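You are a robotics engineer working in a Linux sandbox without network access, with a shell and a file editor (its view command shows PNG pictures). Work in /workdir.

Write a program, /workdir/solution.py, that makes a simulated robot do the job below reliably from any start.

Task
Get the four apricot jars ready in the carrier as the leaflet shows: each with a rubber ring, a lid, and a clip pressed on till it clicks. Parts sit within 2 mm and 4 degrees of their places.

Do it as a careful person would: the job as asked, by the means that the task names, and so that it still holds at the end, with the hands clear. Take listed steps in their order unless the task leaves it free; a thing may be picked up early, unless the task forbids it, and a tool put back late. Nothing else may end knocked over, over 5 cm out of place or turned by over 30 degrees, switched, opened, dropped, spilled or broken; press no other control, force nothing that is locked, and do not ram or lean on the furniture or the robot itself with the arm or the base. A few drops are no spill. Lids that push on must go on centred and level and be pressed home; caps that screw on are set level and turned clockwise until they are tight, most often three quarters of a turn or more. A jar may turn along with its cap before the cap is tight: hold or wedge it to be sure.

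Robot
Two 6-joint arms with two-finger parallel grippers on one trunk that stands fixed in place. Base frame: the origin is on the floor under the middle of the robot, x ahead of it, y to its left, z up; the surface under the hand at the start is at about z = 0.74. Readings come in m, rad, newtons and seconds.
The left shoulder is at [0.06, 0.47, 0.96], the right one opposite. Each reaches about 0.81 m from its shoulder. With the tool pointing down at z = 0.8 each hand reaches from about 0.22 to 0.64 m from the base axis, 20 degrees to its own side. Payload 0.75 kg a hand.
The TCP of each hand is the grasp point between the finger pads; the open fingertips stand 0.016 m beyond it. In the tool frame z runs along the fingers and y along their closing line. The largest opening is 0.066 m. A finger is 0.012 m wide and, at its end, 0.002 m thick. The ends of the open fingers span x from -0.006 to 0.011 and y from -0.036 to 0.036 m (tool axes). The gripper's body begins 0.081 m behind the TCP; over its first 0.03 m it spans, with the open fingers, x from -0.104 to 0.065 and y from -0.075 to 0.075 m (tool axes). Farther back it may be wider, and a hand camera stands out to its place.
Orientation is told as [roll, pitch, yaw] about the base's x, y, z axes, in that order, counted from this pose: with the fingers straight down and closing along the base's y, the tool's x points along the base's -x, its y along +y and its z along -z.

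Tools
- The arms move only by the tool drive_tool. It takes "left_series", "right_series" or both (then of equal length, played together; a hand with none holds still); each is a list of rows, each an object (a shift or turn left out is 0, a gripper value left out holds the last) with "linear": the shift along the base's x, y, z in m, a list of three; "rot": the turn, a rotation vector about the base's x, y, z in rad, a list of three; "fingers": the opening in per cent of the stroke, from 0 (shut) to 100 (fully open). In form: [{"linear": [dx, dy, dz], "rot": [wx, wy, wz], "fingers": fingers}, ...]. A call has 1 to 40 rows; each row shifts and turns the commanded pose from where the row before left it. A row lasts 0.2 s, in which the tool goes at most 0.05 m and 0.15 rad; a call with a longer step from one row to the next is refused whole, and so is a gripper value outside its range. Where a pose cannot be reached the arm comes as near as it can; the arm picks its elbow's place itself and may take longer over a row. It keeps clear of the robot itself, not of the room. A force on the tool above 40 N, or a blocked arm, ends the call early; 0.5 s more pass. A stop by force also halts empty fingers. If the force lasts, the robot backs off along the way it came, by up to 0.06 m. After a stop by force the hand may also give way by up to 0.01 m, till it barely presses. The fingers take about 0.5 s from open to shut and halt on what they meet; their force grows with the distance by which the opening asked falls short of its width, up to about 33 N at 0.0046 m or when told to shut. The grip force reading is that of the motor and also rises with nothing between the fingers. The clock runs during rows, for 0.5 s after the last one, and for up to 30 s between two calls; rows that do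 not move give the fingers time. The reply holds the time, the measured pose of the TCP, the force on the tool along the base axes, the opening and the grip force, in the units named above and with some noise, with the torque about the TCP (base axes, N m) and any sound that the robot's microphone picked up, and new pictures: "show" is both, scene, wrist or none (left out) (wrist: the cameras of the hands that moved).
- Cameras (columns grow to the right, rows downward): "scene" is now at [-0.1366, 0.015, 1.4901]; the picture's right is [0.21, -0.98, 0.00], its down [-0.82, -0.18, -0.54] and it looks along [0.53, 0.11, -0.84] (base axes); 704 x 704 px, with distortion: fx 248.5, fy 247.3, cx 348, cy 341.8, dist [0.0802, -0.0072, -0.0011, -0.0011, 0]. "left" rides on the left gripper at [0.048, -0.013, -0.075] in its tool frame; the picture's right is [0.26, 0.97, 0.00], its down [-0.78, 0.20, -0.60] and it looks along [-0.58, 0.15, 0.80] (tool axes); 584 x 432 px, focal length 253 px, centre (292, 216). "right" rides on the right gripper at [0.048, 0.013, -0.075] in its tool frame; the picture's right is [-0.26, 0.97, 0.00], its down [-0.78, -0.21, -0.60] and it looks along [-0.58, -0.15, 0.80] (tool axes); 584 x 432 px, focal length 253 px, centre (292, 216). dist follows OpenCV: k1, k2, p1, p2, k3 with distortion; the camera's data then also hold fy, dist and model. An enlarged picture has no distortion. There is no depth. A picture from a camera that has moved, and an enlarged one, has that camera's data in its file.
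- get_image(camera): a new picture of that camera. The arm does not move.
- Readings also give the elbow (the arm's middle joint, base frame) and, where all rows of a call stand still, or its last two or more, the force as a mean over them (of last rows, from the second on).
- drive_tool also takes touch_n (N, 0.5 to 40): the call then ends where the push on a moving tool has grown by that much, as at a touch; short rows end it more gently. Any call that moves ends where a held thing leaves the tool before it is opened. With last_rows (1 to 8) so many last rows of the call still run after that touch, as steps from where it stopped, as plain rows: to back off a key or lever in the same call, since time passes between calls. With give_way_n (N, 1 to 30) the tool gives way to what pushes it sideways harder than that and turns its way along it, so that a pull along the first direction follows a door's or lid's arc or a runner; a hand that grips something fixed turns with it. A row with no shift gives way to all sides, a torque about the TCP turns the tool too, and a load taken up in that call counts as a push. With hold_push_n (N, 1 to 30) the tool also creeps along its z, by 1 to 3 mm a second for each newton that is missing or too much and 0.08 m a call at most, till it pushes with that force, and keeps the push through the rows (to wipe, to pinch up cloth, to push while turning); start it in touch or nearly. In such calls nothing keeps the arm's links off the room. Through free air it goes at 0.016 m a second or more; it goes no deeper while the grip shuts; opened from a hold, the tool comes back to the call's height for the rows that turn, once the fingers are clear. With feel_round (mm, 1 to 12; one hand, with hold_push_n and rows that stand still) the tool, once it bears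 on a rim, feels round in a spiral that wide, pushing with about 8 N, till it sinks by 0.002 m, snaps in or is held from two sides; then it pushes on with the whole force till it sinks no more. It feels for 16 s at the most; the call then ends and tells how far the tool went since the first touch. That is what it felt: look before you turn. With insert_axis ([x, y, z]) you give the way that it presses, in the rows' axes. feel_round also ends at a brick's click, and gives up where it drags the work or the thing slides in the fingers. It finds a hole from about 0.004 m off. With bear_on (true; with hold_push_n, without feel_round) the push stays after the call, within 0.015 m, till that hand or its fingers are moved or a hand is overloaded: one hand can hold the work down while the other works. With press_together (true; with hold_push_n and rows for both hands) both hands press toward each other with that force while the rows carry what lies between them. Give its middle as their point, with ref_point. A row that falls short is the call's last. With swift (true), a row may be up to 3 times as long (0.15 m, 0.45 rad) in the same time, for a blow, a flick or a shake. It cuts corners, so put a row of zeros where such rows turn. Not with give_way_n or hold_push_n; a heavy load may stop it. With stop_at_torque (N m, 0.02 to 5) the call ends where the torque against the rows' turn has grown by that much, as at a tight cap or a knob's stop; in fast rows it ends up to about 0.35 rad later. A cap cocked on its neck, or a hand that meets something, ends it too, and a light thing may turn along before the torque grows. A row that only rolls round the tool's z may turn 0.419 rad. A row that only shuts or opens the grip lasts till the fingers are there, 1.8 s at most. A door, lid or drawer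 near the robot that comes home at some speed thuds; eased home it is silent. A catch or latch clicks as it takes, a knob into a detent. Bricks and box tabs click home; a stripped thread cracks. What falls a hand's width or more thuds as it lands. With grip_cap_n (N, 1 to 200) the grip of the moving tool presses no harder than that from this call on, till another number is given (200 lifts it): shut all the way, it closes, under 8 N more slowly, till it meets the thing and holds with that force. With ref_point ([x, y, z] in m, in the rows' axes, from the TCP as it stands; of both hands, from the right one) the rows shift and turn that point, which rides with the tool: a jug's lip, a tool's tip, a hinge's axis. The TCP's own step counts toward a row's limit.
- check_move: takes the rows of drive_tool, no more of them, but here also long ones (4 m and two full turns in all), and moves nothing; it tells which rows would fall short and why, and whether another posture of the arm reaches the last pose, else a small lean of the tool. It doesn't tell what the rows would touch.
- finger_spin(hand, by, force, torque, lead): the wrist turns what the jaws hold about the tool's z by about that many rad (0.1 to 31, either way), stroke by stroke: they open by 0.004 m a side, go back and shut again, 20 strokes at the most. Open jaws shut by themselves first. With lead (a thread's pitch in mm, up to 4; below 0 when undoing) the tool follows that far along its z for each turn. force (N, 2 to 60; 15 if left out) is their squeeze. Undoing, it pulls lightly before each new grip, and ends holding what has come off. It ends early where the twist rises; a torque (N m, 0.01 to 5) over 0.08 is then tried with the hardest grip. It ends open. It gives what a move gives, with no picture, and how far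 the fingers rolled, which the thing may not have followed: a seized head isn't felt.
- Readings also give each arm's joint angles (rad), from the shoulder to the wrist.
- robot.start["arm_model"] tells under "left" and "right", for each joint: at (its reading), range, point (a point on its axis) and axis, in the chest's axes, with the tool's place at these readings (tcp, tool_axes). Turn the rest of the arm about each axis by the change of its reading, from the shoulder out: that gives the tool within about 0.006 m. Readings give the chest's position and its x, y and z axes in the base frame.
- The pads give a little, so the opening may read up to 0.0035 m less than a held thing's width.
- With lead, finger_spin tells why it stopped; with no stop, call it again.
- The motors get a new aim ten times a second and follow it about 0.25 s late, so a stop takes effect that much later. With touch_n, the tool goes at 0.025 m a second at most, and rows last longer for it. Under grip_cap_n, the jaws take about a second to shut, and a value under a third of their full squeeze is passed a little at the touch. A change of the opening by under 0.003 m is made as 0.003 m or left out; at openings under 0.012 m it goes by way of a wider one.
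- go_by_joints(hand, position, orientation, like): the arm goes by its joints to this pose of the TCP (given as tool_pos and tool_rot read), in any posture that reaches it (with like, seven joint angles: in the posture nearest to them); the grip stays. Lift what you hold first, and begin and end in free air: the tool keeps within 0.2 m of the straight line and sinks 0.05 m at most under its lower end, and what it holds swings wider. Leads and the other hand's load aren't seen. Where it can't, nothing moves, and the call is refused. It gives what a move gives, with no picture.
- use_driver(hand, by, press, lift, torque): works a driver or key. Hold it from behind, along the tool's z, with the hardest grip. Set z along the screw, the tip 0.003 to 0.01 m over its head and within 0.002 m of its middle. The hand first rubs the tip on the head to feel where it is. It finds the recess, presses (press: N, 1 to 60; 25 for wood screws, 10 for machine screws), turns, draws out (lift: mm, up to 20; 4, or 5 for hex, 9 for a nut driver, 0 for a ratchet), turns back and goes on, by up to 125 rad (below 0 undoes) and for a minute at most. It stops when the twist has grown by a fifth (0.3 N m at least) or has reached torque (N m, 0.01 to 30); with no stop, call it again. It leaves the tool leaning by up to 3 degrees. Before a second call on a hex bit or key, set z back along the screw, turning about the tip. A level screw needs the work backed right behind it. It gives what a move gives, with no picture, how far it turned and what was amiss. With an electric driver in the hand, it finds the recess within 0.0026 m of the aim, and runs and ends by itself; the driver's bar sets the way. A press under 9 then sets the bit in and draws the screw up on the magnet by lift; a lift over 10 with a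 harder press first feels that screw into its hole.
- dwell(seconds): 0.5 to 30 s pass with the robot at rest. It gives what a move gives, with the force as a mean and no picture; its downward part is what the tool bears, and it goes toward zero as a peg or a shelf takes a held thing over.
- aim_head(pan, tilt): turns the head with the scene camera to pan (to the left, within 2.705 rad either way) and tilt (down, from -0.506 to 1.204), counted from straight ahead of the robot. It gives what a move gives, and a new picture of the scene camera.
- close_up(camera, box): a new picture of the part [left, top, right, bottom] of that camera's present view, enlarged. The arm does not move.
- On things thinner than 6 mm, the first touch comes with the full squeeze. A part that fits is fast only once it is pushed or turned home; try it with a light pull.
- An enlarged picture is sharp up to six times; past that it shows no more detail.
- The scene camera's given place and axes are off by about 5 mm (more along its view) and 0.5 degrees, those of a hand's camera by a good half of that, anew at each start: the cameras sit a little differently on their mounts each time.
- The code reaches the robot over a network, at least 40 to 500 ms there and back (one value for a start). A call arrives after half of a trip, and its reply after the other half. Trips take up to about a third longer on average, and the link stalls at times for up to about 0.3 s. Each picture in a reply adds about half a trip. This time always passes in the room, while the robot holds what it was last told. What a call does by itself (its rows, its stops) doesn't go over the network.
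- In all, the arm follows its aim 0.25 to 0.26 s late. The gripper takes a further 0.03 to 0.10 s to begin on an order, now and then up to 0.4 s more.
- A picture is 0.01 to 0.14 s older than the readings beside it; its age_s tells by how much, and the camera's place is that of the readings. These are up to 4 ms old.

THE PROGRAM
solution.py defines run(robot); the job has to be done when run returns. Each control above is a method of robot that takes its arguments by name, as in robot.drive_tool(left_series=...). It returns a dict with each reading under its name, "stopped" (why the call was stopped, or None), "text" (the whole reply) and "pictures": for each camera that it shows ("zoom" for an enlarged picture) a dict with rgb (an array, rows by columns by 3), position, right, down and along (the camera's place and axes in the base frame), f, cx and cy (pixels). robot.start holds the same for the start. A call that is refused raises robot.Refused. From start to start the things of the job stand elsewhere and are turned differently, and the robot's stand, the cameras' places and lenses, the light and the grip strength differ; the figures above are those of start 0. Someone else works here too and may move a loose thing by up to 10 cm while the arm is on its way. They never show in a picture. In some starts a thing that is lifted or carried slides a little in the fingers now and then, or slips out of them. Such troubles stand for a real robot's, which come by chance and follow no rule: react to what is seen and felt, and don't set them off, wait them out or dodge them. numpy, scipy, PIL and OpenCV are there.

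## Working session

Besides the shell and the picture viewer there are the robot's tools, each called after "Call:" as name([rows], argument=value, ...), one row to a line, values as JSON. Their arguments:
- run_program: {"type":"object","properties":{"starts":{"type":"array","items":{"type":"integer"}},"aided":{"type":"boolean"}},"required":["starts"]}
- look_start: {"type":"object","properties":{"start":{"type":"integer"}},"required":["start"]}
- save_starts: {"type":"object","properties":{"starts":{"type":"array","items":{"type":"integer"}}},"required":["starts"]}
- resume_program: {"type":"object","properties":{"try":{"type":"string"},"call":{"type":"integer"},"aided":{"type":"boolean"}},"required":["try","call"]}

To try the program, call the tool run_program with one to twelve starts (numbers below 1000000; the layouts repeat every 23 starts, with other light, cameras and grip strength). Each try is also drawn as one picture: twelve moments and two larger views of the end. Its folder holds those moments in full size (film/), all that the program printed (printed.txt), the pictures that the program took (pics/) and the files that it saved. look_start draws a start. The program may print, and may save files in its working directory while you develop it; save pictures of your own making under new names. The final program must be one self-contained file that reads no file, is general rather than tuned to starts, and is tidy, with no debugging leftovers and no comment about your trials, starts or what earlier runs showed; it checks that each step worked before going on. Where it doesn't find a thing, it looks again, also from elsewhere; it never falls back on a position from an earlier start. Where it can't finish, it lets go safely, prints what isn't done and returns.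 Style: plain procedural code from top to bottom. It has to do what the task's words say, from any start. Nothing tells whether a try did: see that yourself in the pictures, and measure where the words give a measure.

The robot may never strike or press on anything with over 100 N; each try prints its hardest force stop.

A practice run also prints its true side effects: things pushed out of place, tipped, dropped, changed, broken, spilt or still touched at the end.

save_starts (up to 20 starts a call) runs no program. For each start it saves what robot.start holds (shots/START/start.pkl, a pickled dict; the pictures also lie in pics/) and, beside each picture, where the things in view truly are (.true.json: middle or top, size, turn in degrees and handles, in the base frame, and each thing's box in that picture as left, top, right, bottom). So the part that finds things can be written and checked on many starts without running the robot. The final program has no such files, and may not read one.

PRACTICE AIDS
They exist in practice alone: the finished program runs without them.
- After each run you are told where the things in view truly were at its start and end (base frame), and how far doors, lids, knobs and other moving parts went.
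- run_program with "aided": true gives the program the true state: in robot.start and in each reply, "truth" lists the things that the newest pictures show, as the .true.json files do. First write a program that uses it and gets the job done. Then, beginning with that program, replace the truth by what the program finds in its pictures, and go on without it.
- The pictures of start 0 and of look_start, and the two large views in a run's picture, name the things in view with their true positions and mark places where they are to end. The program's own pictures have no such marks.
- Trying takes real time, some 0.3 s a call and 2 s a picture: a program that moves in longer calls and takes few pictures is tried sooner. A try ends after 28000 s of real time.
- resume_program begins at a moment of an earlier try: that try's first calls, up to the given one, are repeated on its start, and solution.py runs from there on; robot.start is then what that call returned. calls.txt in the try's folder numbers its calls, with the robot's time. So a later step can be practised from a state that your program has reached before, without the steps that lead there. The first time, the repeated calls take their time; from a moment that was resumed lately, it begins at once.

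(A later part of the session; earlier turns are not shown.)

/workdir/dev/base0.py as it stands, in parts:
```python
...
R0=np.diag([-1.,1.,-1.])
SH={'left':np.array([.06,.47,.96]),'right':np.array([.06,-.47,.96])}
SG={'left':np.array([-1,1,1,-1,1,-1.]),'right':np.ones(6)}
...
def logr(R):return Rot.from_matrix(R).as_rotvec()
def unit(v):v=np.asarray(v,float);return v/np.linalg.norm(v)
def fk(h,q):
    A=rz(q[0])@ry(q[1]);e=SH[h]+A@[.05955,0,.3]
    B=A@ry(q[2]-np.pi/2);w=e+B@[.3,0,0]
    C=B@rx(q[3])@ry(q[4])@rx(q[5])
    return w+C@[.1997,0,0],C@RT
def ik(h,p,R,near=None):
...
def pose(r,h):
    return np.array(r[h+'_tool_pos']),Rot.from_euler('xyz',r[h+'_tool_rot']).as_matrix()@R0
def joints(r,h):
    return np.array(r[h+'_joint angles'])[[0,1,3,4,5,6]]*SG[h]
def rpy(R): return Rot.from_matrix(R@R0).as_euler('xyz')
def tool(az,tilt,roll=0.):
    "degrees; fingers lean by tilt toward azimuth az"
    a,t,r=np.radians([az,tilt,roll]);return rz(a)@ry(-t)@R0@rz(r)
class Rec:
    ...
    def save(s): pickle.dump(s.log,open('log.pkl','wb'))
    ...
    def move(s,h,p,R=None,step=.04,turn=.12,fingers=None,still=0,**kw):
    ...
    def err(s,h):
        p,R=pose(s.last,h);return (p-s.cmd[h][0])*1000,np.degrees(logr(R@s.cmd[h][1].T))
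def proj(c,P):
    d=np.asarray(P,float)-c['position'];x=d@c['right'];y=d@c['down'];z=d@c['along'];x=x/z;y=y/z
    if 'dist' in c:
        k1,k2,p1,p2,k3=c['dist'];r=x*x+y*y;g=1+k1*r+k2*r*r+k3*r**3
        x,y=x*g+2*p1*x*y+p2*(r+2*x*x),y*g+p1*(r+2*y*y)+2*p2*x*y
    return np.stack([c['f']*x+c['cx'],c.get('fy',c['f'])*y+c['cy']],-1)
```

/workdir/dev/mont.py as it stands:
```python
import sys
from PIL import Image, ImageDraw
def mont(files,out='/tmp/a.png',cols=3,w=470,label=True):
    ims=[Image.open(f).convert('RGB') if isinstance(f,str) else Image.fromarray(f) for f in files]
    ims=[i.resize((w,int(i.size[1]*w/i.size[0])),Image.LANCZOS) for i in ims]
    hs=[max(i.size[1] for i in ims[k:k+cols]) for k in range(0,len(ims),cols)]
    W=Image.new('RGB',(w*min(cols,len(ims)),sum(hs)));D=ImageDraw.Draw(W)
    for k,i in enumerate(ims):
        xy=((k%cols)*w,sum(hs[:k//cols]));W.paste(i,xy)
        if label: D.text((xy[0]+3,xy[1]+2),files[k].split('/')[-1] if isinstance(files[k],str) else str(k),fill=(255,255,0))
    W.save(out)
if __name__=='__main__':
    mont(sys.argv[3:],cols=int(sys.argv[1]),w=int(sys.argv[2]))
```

View /tmp/a.png

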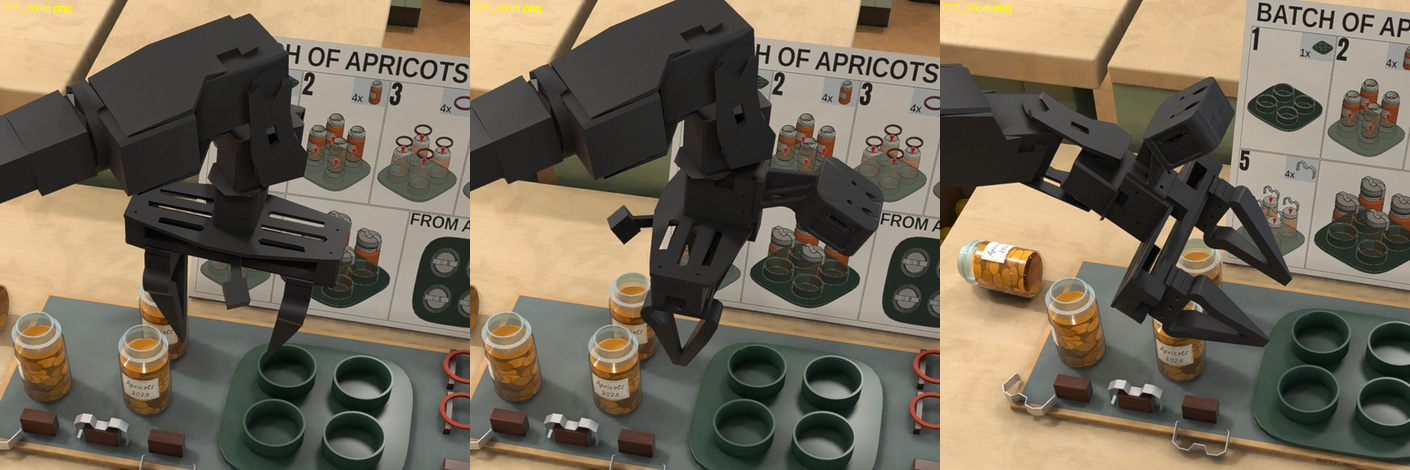

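```bash
cd /workdir; python3 dev/mont.py 3 470 runs/005_start0/pics/01[0-9]*.png runs/005_start0/pics/02[0-2]*.png; cat runs/005_start0/pics/020_zoom.json runs/005_start0/pics/022_zoom.json runs/005_start0/pics/021_zoom.json
```

```text
{"position": [0.3052, 0.1748, 1.0301], "right": [0.4685, -0.0151, -0.8834], "down": [0.7135, 0.5962, 0.3682], "along": [0.5211, -0.8028, 0.2901], "f": 1094.2, "cx": 300.6, "cy": 198.7, "age_s": 0.028}{"position": [0.3053, 0.1748, 1.0302], "right": [0.4686, -0.0152, -0.8833], "down": [0.7135, 0.5962, 0.3683], "along": [0.521, -0.8027, 0.2902], "f": 739.6, "cx": 268.6, "cy": 204.3, "age_s": 0.031}{"position": [0.3053, 0.1748, 1.0301], "right": [0.4685, -0.0151, -0.8833], "down": [0.7135, 0.5962, 0.3682], "along": [0.5211, -0.8028, 0.2901], "f": 253.3, "cx": 292.0, "cy": 216.0, "age_s": 0.035}
```

View /tmp/a.png

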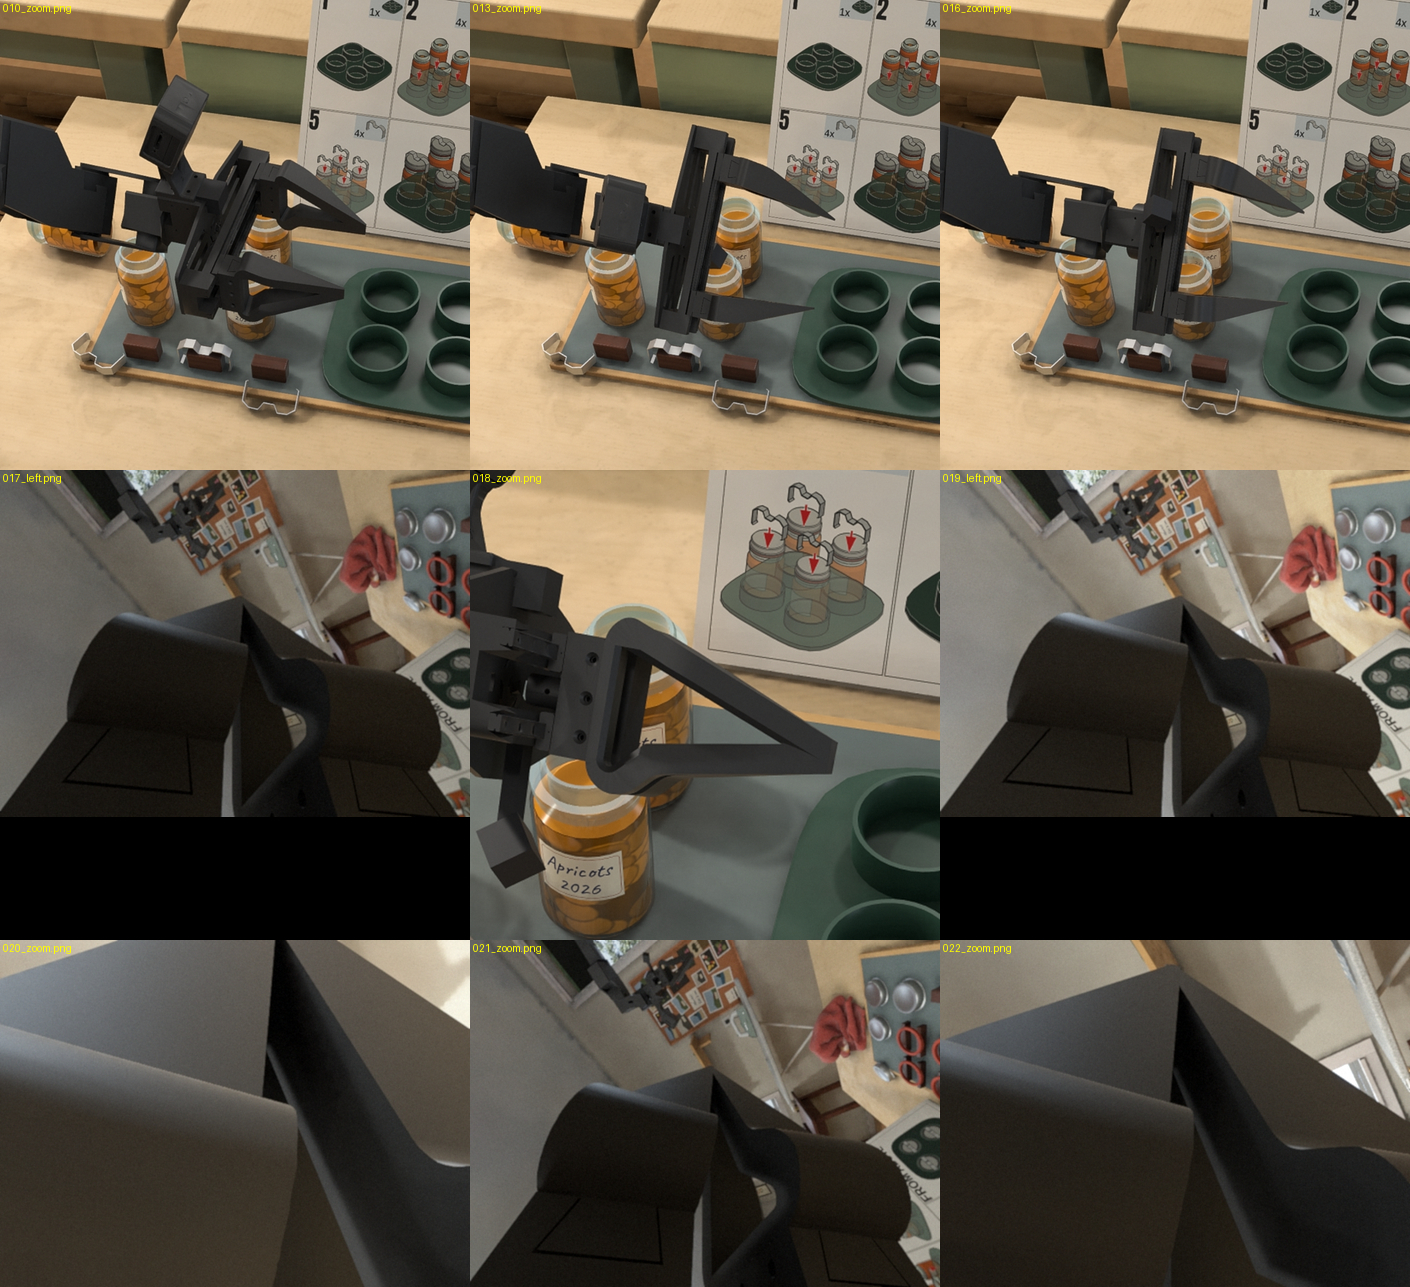

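```bash
cd /workdir/dev && cat >> base0.py <<'EOF'
def camtool(start,h):
    p,R=pose(start,h);c=start['pictures'][h]
    return R.T@(c['position']-p),R.T@np.array([c['right'],c['down'],c['along']]).T
def azim(h,P): return np.degrees(np.arctan2(P[1]-SH[h][1],P[0]-SH[h][0]))
EOF
cat > e2.py <<'EOF'
def run(robot):
    g=Rec(robot)
    CT={h:camtool(robot.start,h) for h in SH};print(CT)
    def look(h,P,R,dist,size,up=.25):
        P=np.array(P);t,C=CT[h];d=R@C@unit([0,-up,1]);p=P-dist*d-R@t
        q=ik(h,p,R);print(h,p,q)
        if q is None: return
        r=g.move(h,p,R,show='wrist',still=2)
        c=r['pictures'][h];u=proj(c,P);w=253*size/dist/2
        box=[max(0,u[0]-w),max(0,u[1]-w*.74),min(584,u[0]+w),min(432,u[1]+w*.74)]
        g('close_up',camera=h,box=[float(x) for x in box])
    g.move('left',[.35,.3,1.05],R0)
    h='right'
    g.move(h,[.4,-.2,1.0],R0)
    for P,dist,size,tilt in (((.573,-.215,.761),.18,.12,0),((.497,-.305,.754),.18,.12,-15),((.497,-.305,.754),.18,.12,30),((.345,-.19,.746),.18,.14,-25),((.345,-.19,.746),.18,.14,20),((.495,-.02,.77),.2,.14,10)):
        look(h,P,tool(azim(h,P),tilt),dist,size)
    g.move(h,[.3,-.35,1.05],R0)
    h='left'
    for P,dist,size,tilt,az in (((.521,.347,.83),.18,.14,0,-15),((.521,.347,.83),.2,.14,45,-15),((.622,.484,.768),.22,.18,15,0),((.455,.26,.767),.2,.12,0,0),((.439,.385,.755),.2,.12,-25,-15),((.42,.176,.753),.2,.12,-10,0)):
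        look(h,P,tool(az,tilt),dist,size)
    g.save()
EOF
cat base0.py e2.py > ../solution.py
```

```text
(no output)
```

Call:
run_program(starts=[0], aided=true)

```text
start 0: the program crashed; ended at 29 s after 27 calls; force stops 0; side effects: none; picture: runs/006_start0/film.png
truly, at the start (base frame, m): jar carrier middle [0.54, 0.025, 0.764], turned -90.0 degrees; apricot jar middle [0.615, 0.225, 0.798], turned -90.0 degrees; rubber ring middle [0.645, -0.14, 0.761], turned -90.0 degrees; tin lid middle [0.694, -0.31, 0.752], turned 29.0 degrees; apricot jar middle [0.622, 0.484, 0.768], turned -4.0 degrees; rubber ring middle [0.645, -0.215, 0.761], turned -90.0 degrees; tin lid middle [0.573, -0.305, 0.754], turned -90.0 degrees; apricot jar middle [0.525, 0.225, 0.798], turned -90.0 degrees; rubber ring middle [0.573, -0.14, 0.761], turned -90.0 degrees; tin lid middle [0.497, -0.305, 0.754], turned -90.0 degrees; apricot jar middle [0.521, 0.347, 0.798], turned -167.0 degrees; rubber ring middle [0.573, -0.215, 0.761], turned -90.0 degrees; tin lid middle [0.497, -0.225, 0.754], turned -90.0 degrees; spring clip middle [0.42, 0.176, 0.753], turned -91.0 degrees; spring clip middle [0.455, 0.26, 0.767], turned -90.0 degrees; spring clip middle [0.439, 0.385, 0.755], turned -113.0 degrees
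truly, at the end (base frame, m): jar carrier middle [0.54, 0.025, 0.764], turned -90.0 degrees; apricot jar middle [0.615, 0.225, 0.798], turned -90.0 degrees; rubber ring middle [0.645, -0.14, 0.761], turned -90.0 degrees; tin lid middle [0.694, -0.31, 0.752], turned 29.0 degrees; apricot jar middle [0.622, 0.484, 0.768], turned -4.0 degrees; rubber ring middle [0.645, -0.215, 0.761], turned -90.0 degrees; tin lid middle [0.573, -0.305, 0.754], turned -90.0 degrees; apricot jar middle [0.525, 0.225, 0.798], turned -90.0 degrees; rubber ring middle [0.573, -0.14, 0.761], turned -90.0 degrees; tin lid middle [0.497, -0.305, 0.754], turned -90.0 degrees; apricot jar middle [0.521, 0.347, 0.798], turned -167.0 degrees; rubber ring middle [0.573, -0.215, 0.761], turned -90.0 degrees; tin lid middle [0.497, -0.225, 0.754], turned -90.0 degrees; spring clip middle [0.42, 0.176, 0.753], turned -91.0 degrees; spring clip middle [0.455, 0.26, 0.767], turned -90.0 degrees; spring clip middle [0.439, 0.385, 0.755], turned -113.0 degrees
{'left': (array([ 0.0482, -0.0122, -0.0748]), array([[ 0.2547, -0.7762, -0.5768],
       [ 0.967 ,  0.2048,  0.1516],
       [ 0.0004, -0.5964,  0.8027]])), 'right': (array([ 0.0477,  0.0132, -0.0745]), array([[-0.2565, -0.7756, -0.5766],
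       [ 0.9665, -0.2058, -0.1532],
       [ 0.0001, -0.5966,  0.8025]]))}
right [ 0.5539 -0.2194  0.8527] [0.4696 0.8283 0.9663 0.     1.3469 0.0083]
right [ 0.5003 -0.2989  0.8475] [0.3697 0.723  1.206  0.0023 1.4744 0.0082]
right [ 0.4371 -0.3228  0.8238] [ 0.376   0.232   2.2744 -0.0672  0.1119  0.0797]
right [ 0.3571 -0.1717  0.8371] [0.7856 0.6924 1.3443 0.0038 1.5412 0.0081]
right [ 0.3066 -0.2213  0.8256] [ 0.7928  0.1287  2.3508 -0.018   0.3131  0.0323]
right [ 0.4589 -0.048   0.8738] [ 0.8143  0.7753  1.004  -0.0022  1.1878  0.0126]
left [0.5016 0.3467 0.9215] [-0.2722  0.4041  1.4759  0.      1.2617 -0.0104]
left [0.4262 0.3649 0.8893] [-0.2898 -0.0353  2.4871  2.9367  0.0975 -2.9574]
left [0.5564 0.4748 0.8833] [ 0.0109  0.418   1.6149 -0.0037  0.8469  0.013 ]
left [0.4289 0.2528 0.8769] [-0.5322  0.3688  1.694   0.      1.0787 -0.5322]
left [0.4592 0.3721 0.8657] [-0.2441  0.6165  1.3792  0.0075  1.5821  0.0161]
left [0.4134 0.1688 0.8658] [-0.6601  0.581   1.3855 -0.1103  1.315  -0.6247]
Traceback (most recent call last):
  File "solution.py", line 102, in run
    look(h,P,tool(az,tilt),dist,size)
    ~~~~^^^^^^^^^^^^^^^^^^^^^^^^^^^^^
  File "solution.py", line 93, in look
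    g('close_up',camera=h,box=[float(x) for x in box])
    ~^^^^^^^^^^^^^^^^^^^^^^^^^^^^^^^^^^^^^^^^^^^^^^^^^
  File "solution.py", line 54, in __call__
    r=getattr(s.r,name)(**kw);s.keep(name,kw,r);return r
Refused: -48.09802870624595 is not a number from 0 to 432
```

```bash
cd /workdir; ls runs/006_start0/pics/ | grep png | tr '\n' ' '; python3 dev/mont.py 3 490 $(ls runs/006_start0/pics/*.png | sed -n '4,15p')
```

```text
000_left.png 000_right.png 000_scene.png 003_right.png 005_zoom.png 006_right.png 007_zoom.png 008_right.png 009_zoom.png 010_right.png 012_zoom.png 013_right.png 014_zoom.png 015_right.png 016_zoom.png 019_left.png 020_zoom.png 021_left.png 023_zoom.png 024_left.png 025_zoom.png 026_left.png 027_zoom.png 028_left.png 029_zoom.png 030_left.png 
```

View /tmp/a.png

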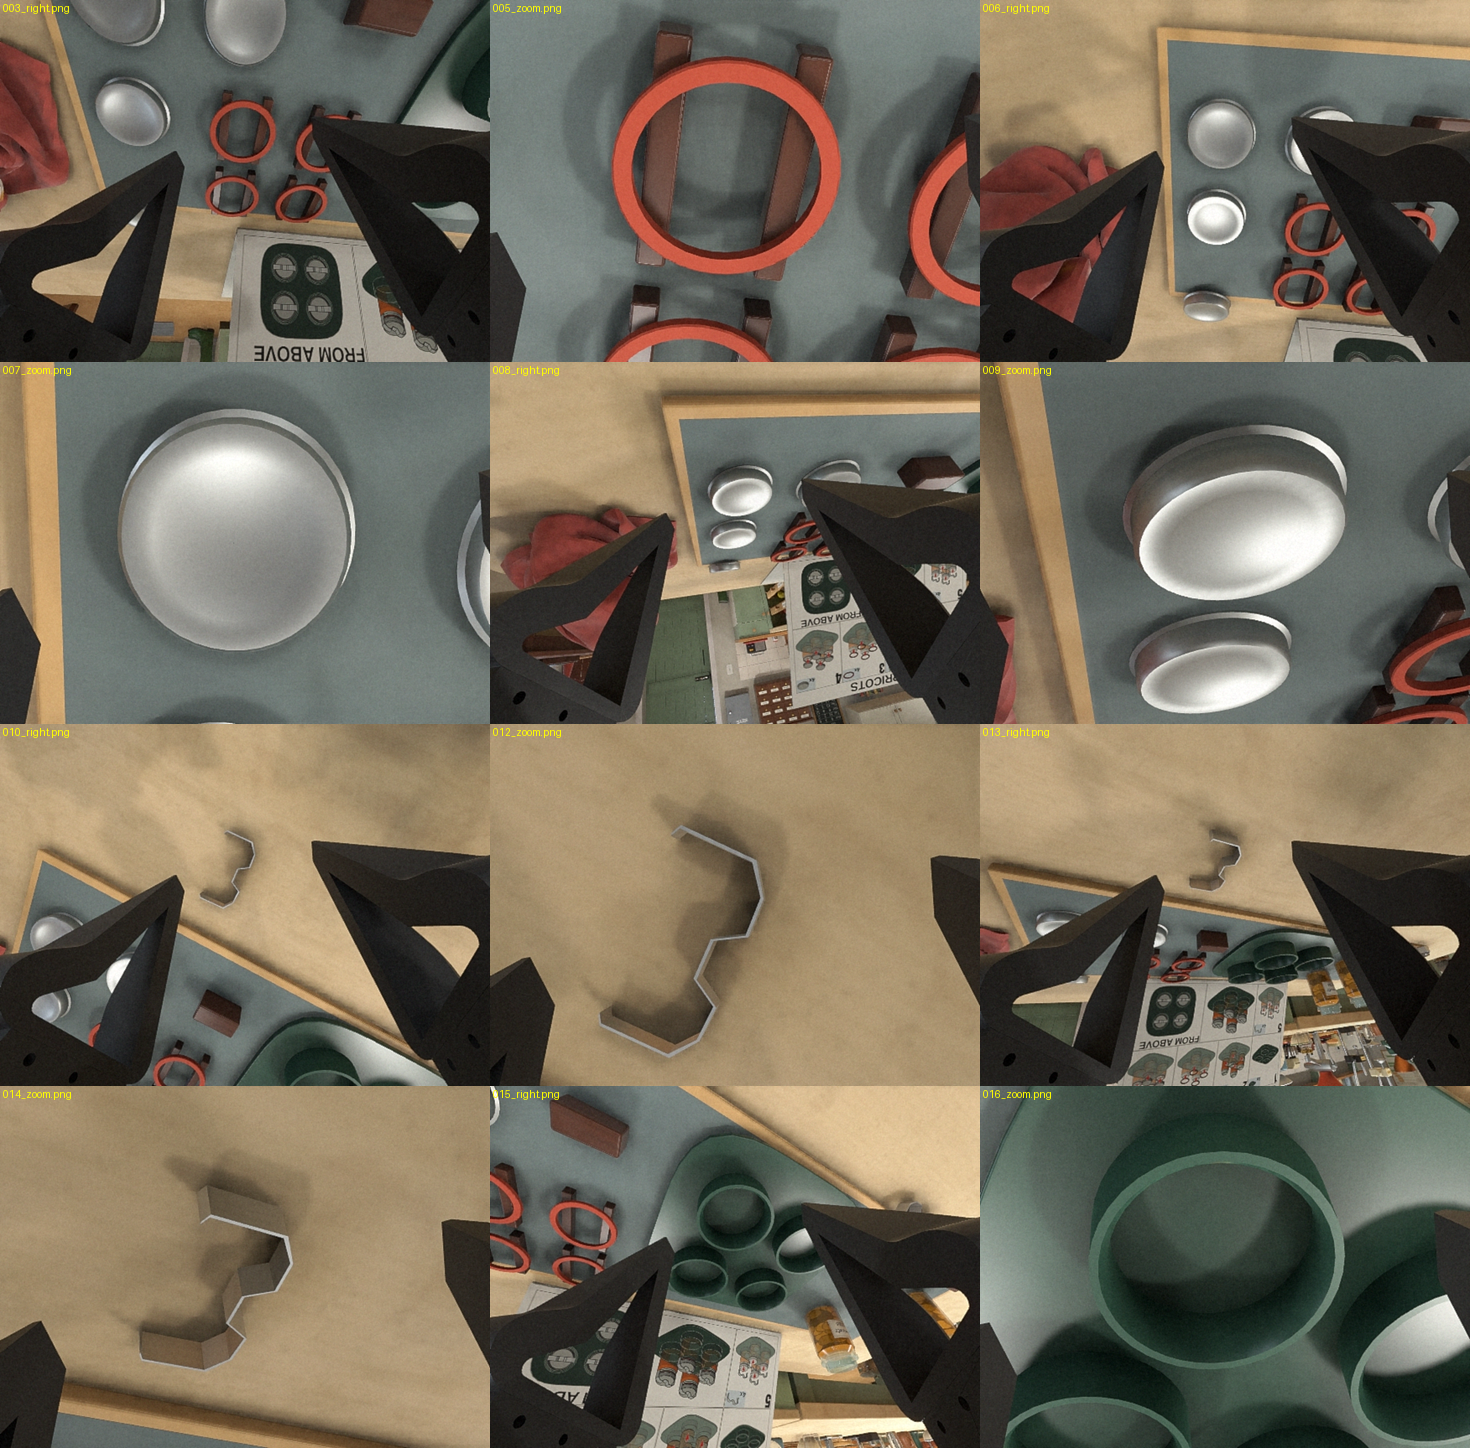

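```bash
cd /workdir; python3 dev/mont.py 3 490 $(ls runs/006_start0/pics/*.png | sed -n '16,26p')
```

```text
(no output)
```

View /tmp/a.png

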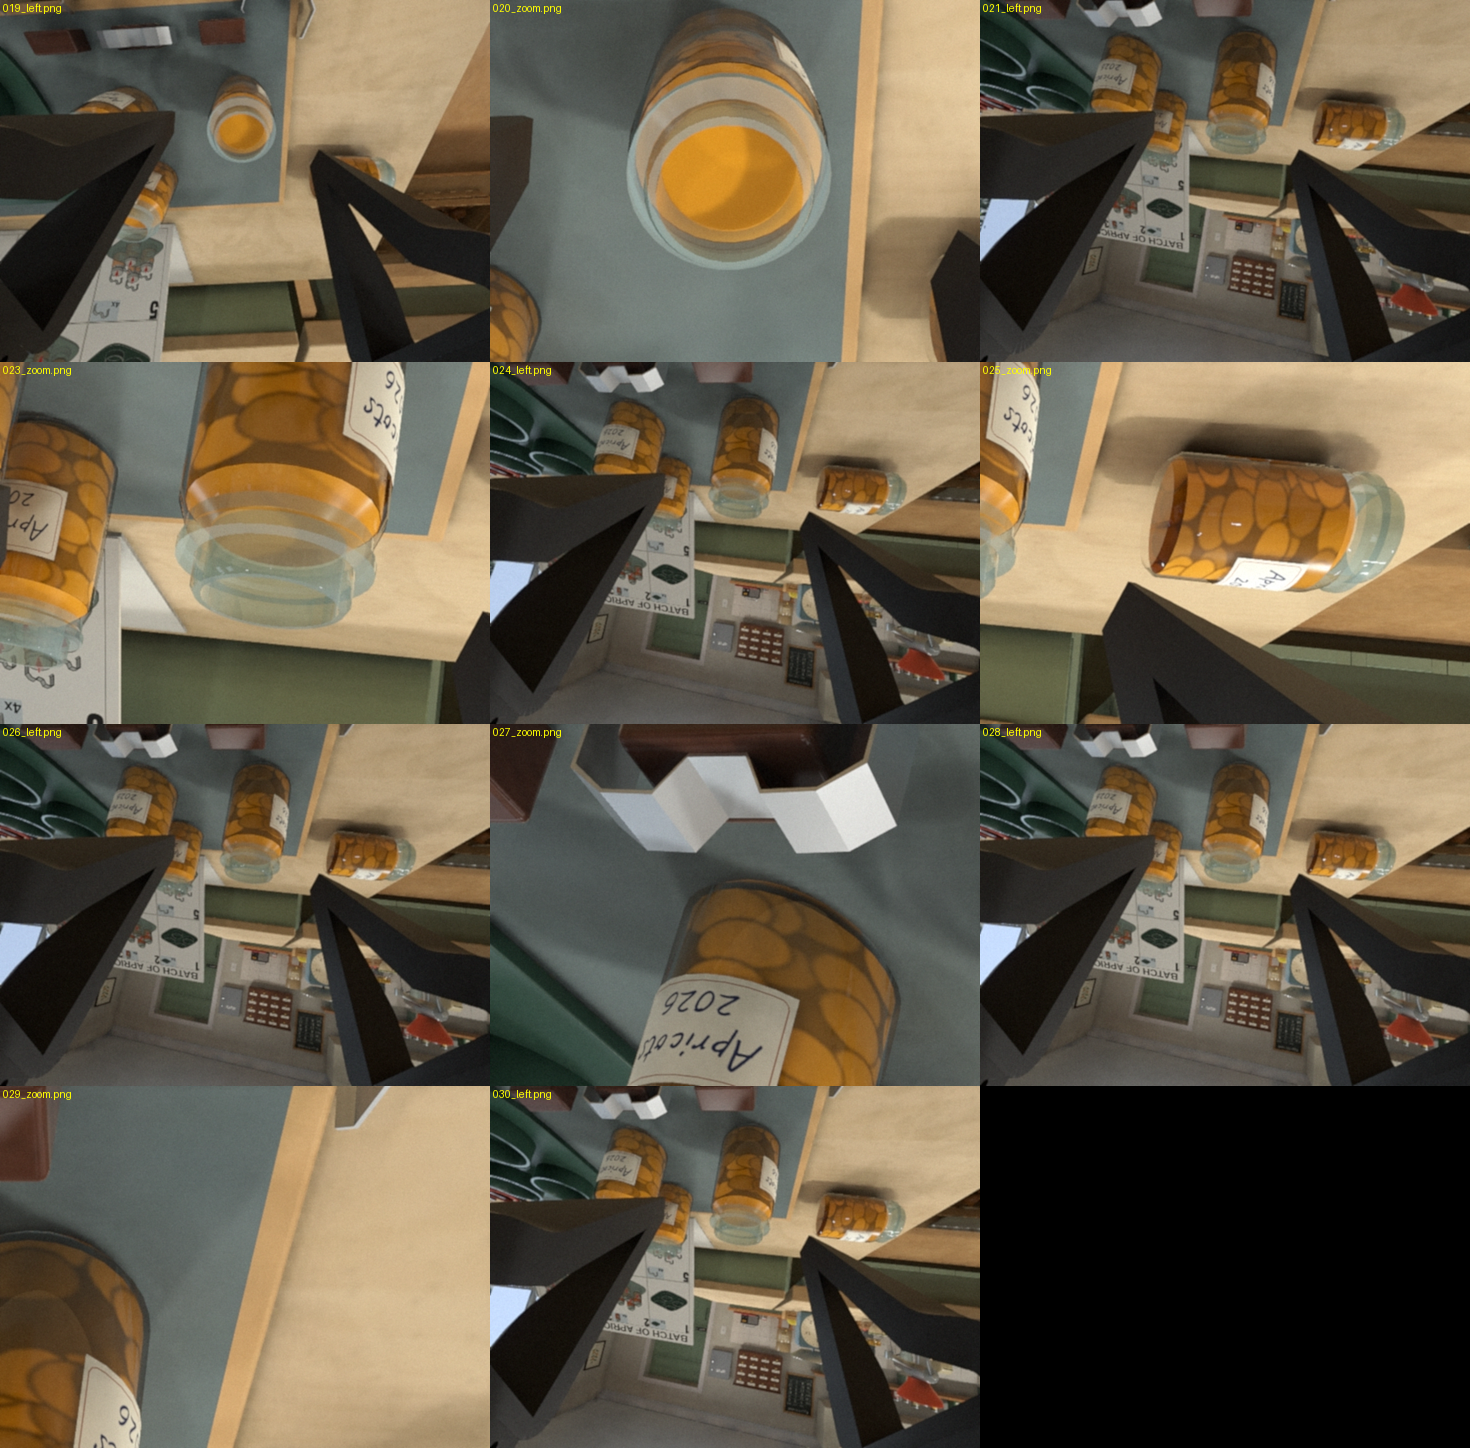

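```bash
cd /workdir/dev && cat > tools.py <<'EOF'
import sys,json,glob,pickle,os
import numpy as np, cv2
from PIL import Image
from base0 import *
from mont import mont
def load(f):
    c=json.load(open(f.replace('.png','.json')))
    for k in ('position','right','down','along','dist'):
        if k in c: c[k]=np.array(c[k],float)
    c['rgb']=np.array(Image.open(f).convert('RGB'));c['file']=f
    return c
def back(c,u,z):
    u=np.asarray(u,float);d=((u[...,:1]-c['cx'])/c['f'])*c['right']+((u[...,1:]-c['cy'])/c['f'])*c['down']+c['along']
    return c['position']+d*((z-c['position'][2])/d[...,2:])
def crop(c,box,s,grid=10):
    im=c['rgb'] if isinstance(c,dict) else c
    x0,y0,x1,y1=box;o=cv2.resize(im[y0:y1,x0:x1],None,fx=s,fy=s,interpolation=cv2.INTER_CUBIC)
    if grid:
        for x in range(-(-x0//grid)*grid,x1,grid):
            X=int((x-x0+.5)*s);cv2.line(o,(X,0),(X,6),(255,255,0));
            if x%(2*grid)==0:cv2.putText(o,str(x),(X-10,18),0,.35,(255,255,0))
        for y in range(-(-y0//grid)*grid,y1,grid):
            Y=int((y-y0+.5)*s);cv2.line(o,(0,Y),(6,Y),(255,255,0))
            if y%(2*grid)==0:cv2.putText(o,str(y),(8,Y+4),0,.35,(255,255,0))
    return o
EOF
python3 - <<'EOF'
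import sys; sys.path.insert(0,'/workdir/dev')
from tools import *
c7,c8,c9=[load(f'/workdir/runs/003_start0/pics/00{i}_zoom.png') for i in (7,8,9)]
print('rings',back(c9,[[173,172],[295,190],[167,255],[293,274]],.763))
print('pockets',back(c8,[[267,238],[411,260],[243,346],[394,371]],.779))
print('pocket rim',back(c8,[[334,371],[454,374],[340,371],[448,374]],.779))
print('mat r',back(c9,[[502,199],[530,515],[0,430],[0,130]],.749))
print('trim r',back(c9,[[512,196],[543,528]],.749))
print('mat l',back(c7,[[322,166],[200,433],[703,506],[703,220]],.749))
print('blocks',back(c7,[[268,397],[338,405],[274,381],[341,389],[513,437],[581,445],[516,421],[583,428]],.769))
print('block bottom',back(c7,[[270,425],[334,433],[512,466],[577,472]],.749))
print('block',back(c9,[[127,366],[195,375],[131,349],[199,357]],.769),back(c9,[[121,394],[189,403]],.749))
print('rails',back(c9,[[128,301],[140,303],[181,308],[194,310],[253,320],[267,322],[308,328],[323,330]],.749))
c2=load('/workdir/runs/003_start0/pics/002_zoom.png')
print('leaflet foot',back(c2,[[14,472],[503,548]],.74))
print(back(c7,[[135,0],[0,228]],.74))
EOF
```

```text
rings [[ 0.6481 -0.1358  0.763 ]
 [ 0.6482 -0.2113  0.763 ]
 [ 0.5763 -0.1354  0.763 ]
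 [ 0.5766 -0.2104  0.763 ]]
pockets [[ 0.5849  0.0742  0.779 ]
 [ 0.5848 -0.0148  0.779 ]
 [ 0.4949  0.074   0.779 ]
 [ 0.4942 -0.015   0.779 ]]
pocket rim [[ 0.487   0.0191  0.779 ]
 [ 0.4992 -0.0493  0.779 ]
 [ 0.4877  0.0157  0.779 ]
 [ 0.4985 -0.0459  0.779 ]]
mat r [[ 0.6827 -0.3444  0.749 ]
 [ 0.4369 -0.344   0.749 ]
 [ 0.4339 -0.0508  0.749 ]
 [ 0.6783 -0.0258  0.749 ]]
trim r [[ 0.6868 -0.3508  0.749 ]
 [ 0.4295 -0.3504  0.749 ]]
mat l [[0.6779 0.4014 0.749 ]
 [0.4337 0.3995 0.749 ]
 [0.4423 0.0921 0.749 ]
 [0.6799 0.1364 0.749 ]]
blocks [[0.4535 0.3592 0.769 ]
 [0.4561 0.3164 0.769 ]
 [0.4664 0.3599 0.769 ]
 [0.4687 0.3185 0.769 ]
 [0.4538 0.2084 0.769 ]
 [0.4562 0.1681 0.769 ]
 [0.4661 0.2097 0.769 ]
 [0.4691 0.1698 0.769 ]]
block bottom [[0.4486 0.3602 0.749 ]
 [0.4506 0.3203 0.749 ]
 [0.4482 0.2088 0.749 ]
 [0.4518 0.17   0.749 ]]
block [[ 0.4793 -0.1157  0.769 ]
 [ 0.4808 -0.1541  0.769 ]
 [ 0.4924 -0.1172  0.769 ]
 [ 0.4946 -0.1558  0.769 ]] [[ 0.4747 -0.1171  0.749 ]
 [ 0.4763 -0.1561  0.749 ]]
rails [[ 0.5472 -0.1169  0.749 ]
 [ 0.5471 -0.1241  0.749 ]
 [ 0.5483 -0.1486  0.749 ]
 [ 0.5484 -0.1563  0.749 ]
 [ 0.5478 -0.1913  0.749 ]
 [ 0.548  -0.1996  0.749 ]
 [ 0.5484 -0.2237  0.749 ]
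 [ 0.5486 -0.2325  0.749 ]]
leaflet foot [[ 0.729   0.2239  0.74  ]
 [ 0.7224 -0.1956  0.74  ]]
[[0.8364 0.6022 0.74  ]
 [0.5834 0.5988 0.74  ]]
```

```bash
cd /workdir/dev && cat ../runs/006_start0/calls.txt | tr '\n' ';'; cat > e3.py <<'EOF'
def run(robot):
    g=Rec(robot);h='left'
    print(robot.start['text'][:0], joints(robot.start,h))
    rows=g.rows(h,[.5564,.4748,.8833],tool(0,15))
    print(robot.check_move(left_series=rows)['text'])
    r=g.move(h,[.5564,.4748,.8833],tool(0,15));print(r['text'])
    g.cmd[h]=pose(r,h)
    r=g.move(h,g.cmd[h][0]+[0,0,.1]);print(joints(r,h),g.err(h))
    t=time.time()
    r=g('go_by_joints',hand=h,position=[.4,.3,1.0],orientation=[0,0,0],like=[.46,0,0,1.5,0,1.6,.46]);print(r['text'],time.time()-t)
EOF
cat base0.py e3.py > ../solution.py
```

```text
1 1.8 s drive_tool;2 3.0 s drive_tool;3 5.2 s drive_tool;4 5.3 s close_up;5 6.9 s drive_tool;6 7.0 s close_up;7 9.5 s drive_tool;8 9.6 s close_up;9 12.4 s drive_tool;10 12.5 s close_up;11 15.0 s drive_tool;12 15.1 s close_up;13 17.3 s drive_tool;14 17.4 s close_up;15 20.1 s drive_tool;16 22.2 s drive_tool;17 22.4 s close_up;18 24.8 s drive_tool;19 24.9 s close_up;20 25.8 s drive_tool;21 25.9 s close_up;22 26.8 s drive_tool;23 26.9 s close_up;24 27.7 s drive_tool;25 27.8 s close_up;26 28.6 s drive_tool;
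```

Call:
resume_program(try="006_start0", call=18, aided=true)

```text
start 0: the program ran to its end; ended at 29 s after 4 calls; force stops 0; side effects: none; picture: runs/007_start0/film.png
truly, at the start (base frame, m): jar carrier middle [0.54, 0.025, 0.764], turned -90.0 degrees; apricot jar middle [0.615, 0.225, 0.798], turned -90.0 degrees; rubber ring middle [0.645, -0.14, 0.761], turned -90.0 degrees; tin lid middle [0.694, -0.31, 0.752], turned 29.0 degrees; apricot jar middle [0.622, 0.484, 0.768], turned -4.0 degrees; rubber ring middle [0.645, -0.215, 0.761], turned -90.0 degrees; tin lid middle [0.573, -0.305, 0.754], turned -90.0 degrees; apricot jar middle [0.525, 0.225, 0.798], turned -90.0 degrees; rubber ring middle [0.573, -0.14, 0.761], turned -90.0 degrees; tin lid middle [0.497, -0.305, 0.754], turned -90.0 degrees; apricot jar middle [0.521, 0.347, 0.798], turned -167.0 degrees; rubber ring middle [0.573, -0.215, 0.761], turned -90.0 degrees; tin lid middle [0.497, -0.225, 0.754], turned -90.0 degrees; spring clip middle [0.42, 0.176, 0.753], turned -91.0 degrees; spring clip middle [0.455, 0.26, 0.767], turned -90.0 degrees; spring clip middle [0.439, 0.385, 0.755], turned -113.0 degrees
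truly, at the end (base frame, m): jar carrier middle [0.54, 0.025, 0.764], turned -90.0 degrees; apricot jar middle [0.615, 0.225, 0.798], turned -90.0 degrees; rubber ring middle [0.645, -0.14, 0.761], turned -90.0 degrees; tin lid middle [0.694, -0.31, 0.752], turned 29.0 degrees; apricot jar middle [0.622, 0.484, 0.768], turned -4.0 degrees; rubber ring middle [0.645, -0.215, 0.761], turned -90.0 degrees; tin lid middle [0.573, -0.305, 0.754], turned -90.0 degrees; apricot jar middle [0.525, 0.225, 0.798], turned -90.0 degrees; rubber ring middle [0.573, -0.14, 0.761], turned -90.0 degrees; tin lid middle [0.497, -0.305, 0.754], turned -90.0 degrees; apricot jar middle [0.521, 0.347, 0.798], turned -167.0 degrees; rubber ring middle [0.573, -0.215, 0.761], turned -90.0 degrees; tin lid middle [0.497, -0.225, 0.754], turned -90.0 degrees; spring clip middle [0.42, 0.176, 0.753], turned -91.0 degrees; spring clip middle [0.455, 0.26, 0.767], turned -90.0 degrees; spring clip middle [0.439, 0.385, 0.755], turned -113.0 degrees
 [-0.276 -0.047  2.485  0.091 -0.073 -0.098]
left hand would fall short: row 1, 2, 3, 4, 5 (row 1: the arm can't take that pose from this posture; short by 0.022 m and 0.07 rad; another posture of the arm reaches the last pose)
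time_s: 26.1
left_tool_pos: [0.4303, 0.3727, 0.8918]
left_tool_rot: [-0.017, -0.749, -0.236]
left_wrist_force: [-4.2, 1.4, 0.5]
left_ft_torque: [-0.08, -0.15, 0.04]
left_opening: 0.0659
left_finger_force: 0.1
left_joint angles: [0.255, -0.04, 0.0, 2.454, -0.202, -0.019, 0.215]
left_elbow: [0.1059, 0.458, 1.2622]
left hand out of reach, approached as far as the arm can: row 1 (row 1: the arm can't take that pose from this posture; short by 0.021 m and 0.07 rad)
right_tool_pos: [0.3008, -0.3489, 1.0508]
right_tool_rot: [0.004, 0.0, 0.005]
right_wrist_force: [3.4, 1.1, 0.5]
right_ft_torque: [0.05, -0.1, 0.02]
right_opening: 0.0659
right_finger_force: 0.1
right_joint angles: [0.464, -0.295, 0.0, 1.911, 0.003, 1.525, 0.457]
right_elbow: [0.0331, -0.4831, 1.264]
left joints allow a turn about the tool's z of: [4.712, -3.316]
chest position: [-0.0, -0.0001, 0.96]
chest axes: [[1.0, 0.0, 0.0], [0.0, 1.0, 0.0], [0.0, 0.0, 1.0]]
head pan, tilt: [0.211, 0.995]
[-0.255 -0.04   2.452  0.223 -0.016 -0.234] (array([   0.1,    0.3, -100.2]), array([ 0.163 ,  0.1374, -0.055 ]))
time_s: 29.2
left_tool_pos: [0.3974, 0.3028, 0.9934]
left_tool_rot: [0.007, 0.01, 0.002]
left_wrist_force: [-4.9, 2.2, -2.3]
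left_ft_torque: [-0.04, -0.16, 0.02]
left_opening: 0.0659
left_finger_force: 0.0
left_joint angles: [0.461, 0.087, 0.0, 1.688, -0.002, 1.381, 0.463]
left_elbow: [0.136, 0.4321, 1.254]
right_tool_pos: [0.3005, -0.3491, 1.0507]
right_tool_rot: [0.002, 0.001, 0.005]
right_wrist_force: [3.3, 1.7, 0.4]
right_ft_torque: [0.02, -0.12, 0.03]
right_opening: 0.0659
right_finger_force: 0.2
right_joint angles: [0.464, -0.295, 0.0, 1.911, 0.003, 1.525, 0.457]
right_elbow: [0.0331, -0.484, 1.264]
chest position: [-0.0, -0.0001, 0.96]
chest axes: [[1.0, 0.0, 0.0], [0.0, 1.0, 0.0], [0.0, 0.0, 1.0]]
head pan, tilt: [0.211, 0.995] 1.254549503326416
```

```bash
cd /workdir/dev && cat >> base0.py <<'EOF'
def jmove(g,h,q,jstep=.12,still=0,fingers=None,**kw):
    "joint-space line; g.q holds the commanded joints"
    q0=g.q[h];p1,R1=fk(h,q0);n=max(1,int(np.ceil(np.abs(q-q0).max()/jstep)))
    while True:
        P=[fk(h,q0+(q-q0)*k/n) for k in range(n+1)]
        rows=[{'linear':[float(x) for x in b[0]-a[0]],'rot':[float(x) for x in logr(b[1]@a[1].T)]} for a,b in zip(P,P[1:])]
        if max(np.linalg.norm(r['linear'])/.045 for r in rows)<=1 and max(np.linalg.norm(r['rot'])/.14 for r in rows)<=1: break
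        n+=1
    if fingers is not None: rows[0]['fingers']=fingers
    rows+=[{'linear':[0,0,0]}]*still
    g.q[h]=np.array(q);g.cmd[h]=fk(h,q)
    while rows:
        k=kw if len(rows)<=40 else {a:b for a,b in kw.items() if a!='show'}
        r=g('drive_tool',**{h+'_series':rows[:40]},**k);rows=rows[40:]
        if r['stopped']: print('STOP',r['stopped'])
        for l in r['text'].split('\n'):
            if 'reach' in l: print(l)
    return r
def qm(r,h): return ik(h,*pose(r,h),near=joints(r,h))
def jgo(g,h,q):
    p,R=fk(h,q);like=np.insert(q*SG[h],2,0)
    g.q[h]=np.array(q);g.cmd[h]=(p,R)
    return g('go_by_joints',hand=h,position=[float(x) for x in p],orientation=[float(x) for x in rpy(R)],like=[float(x) for x in like])
EOF
cat > e4.py <<'EOF'
def run(robot):
    g=Rec(robot);g.q={h:qm(robot.start,h) for h in SH}
    for h in SH:
        for k in range(2):
            r=jmove(g,h,g.q[h]);print(h,'still',(qm(r,h)-g.q[h])*1000)
    jmove(g,'left',ik('left',np.array([.3,.35,1.05]),R0))
    h='right';q0=ik(h,np.array([.52,-.1,.92]),tool(40,25));print(q0)
    r=jgo(g,h,q0);print((qm(r,h)-q0)*1000)
    A=np.array([.004,.004,.005,.008,.008,.008])
    for s in list(range(1,8))+list(range(6,-8,-1))+list(range(-6,1)):
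        r=jmove(g,h,q0+A*s);print(s,np.round((qm(r,h)-q0)*1000,1),np.round((qm(r,h)-g.q[h])*1000,1),r[h+'_wrist_force'])
    for k in range(3):
        r=g('dwell',seconds=2);print('dwell',np.round((qm(r,h)-g.q[h])*1000,1))
    g.save()
EOF
cat base0.py e4.py > ../solution.py
```

```text
(no output)
```

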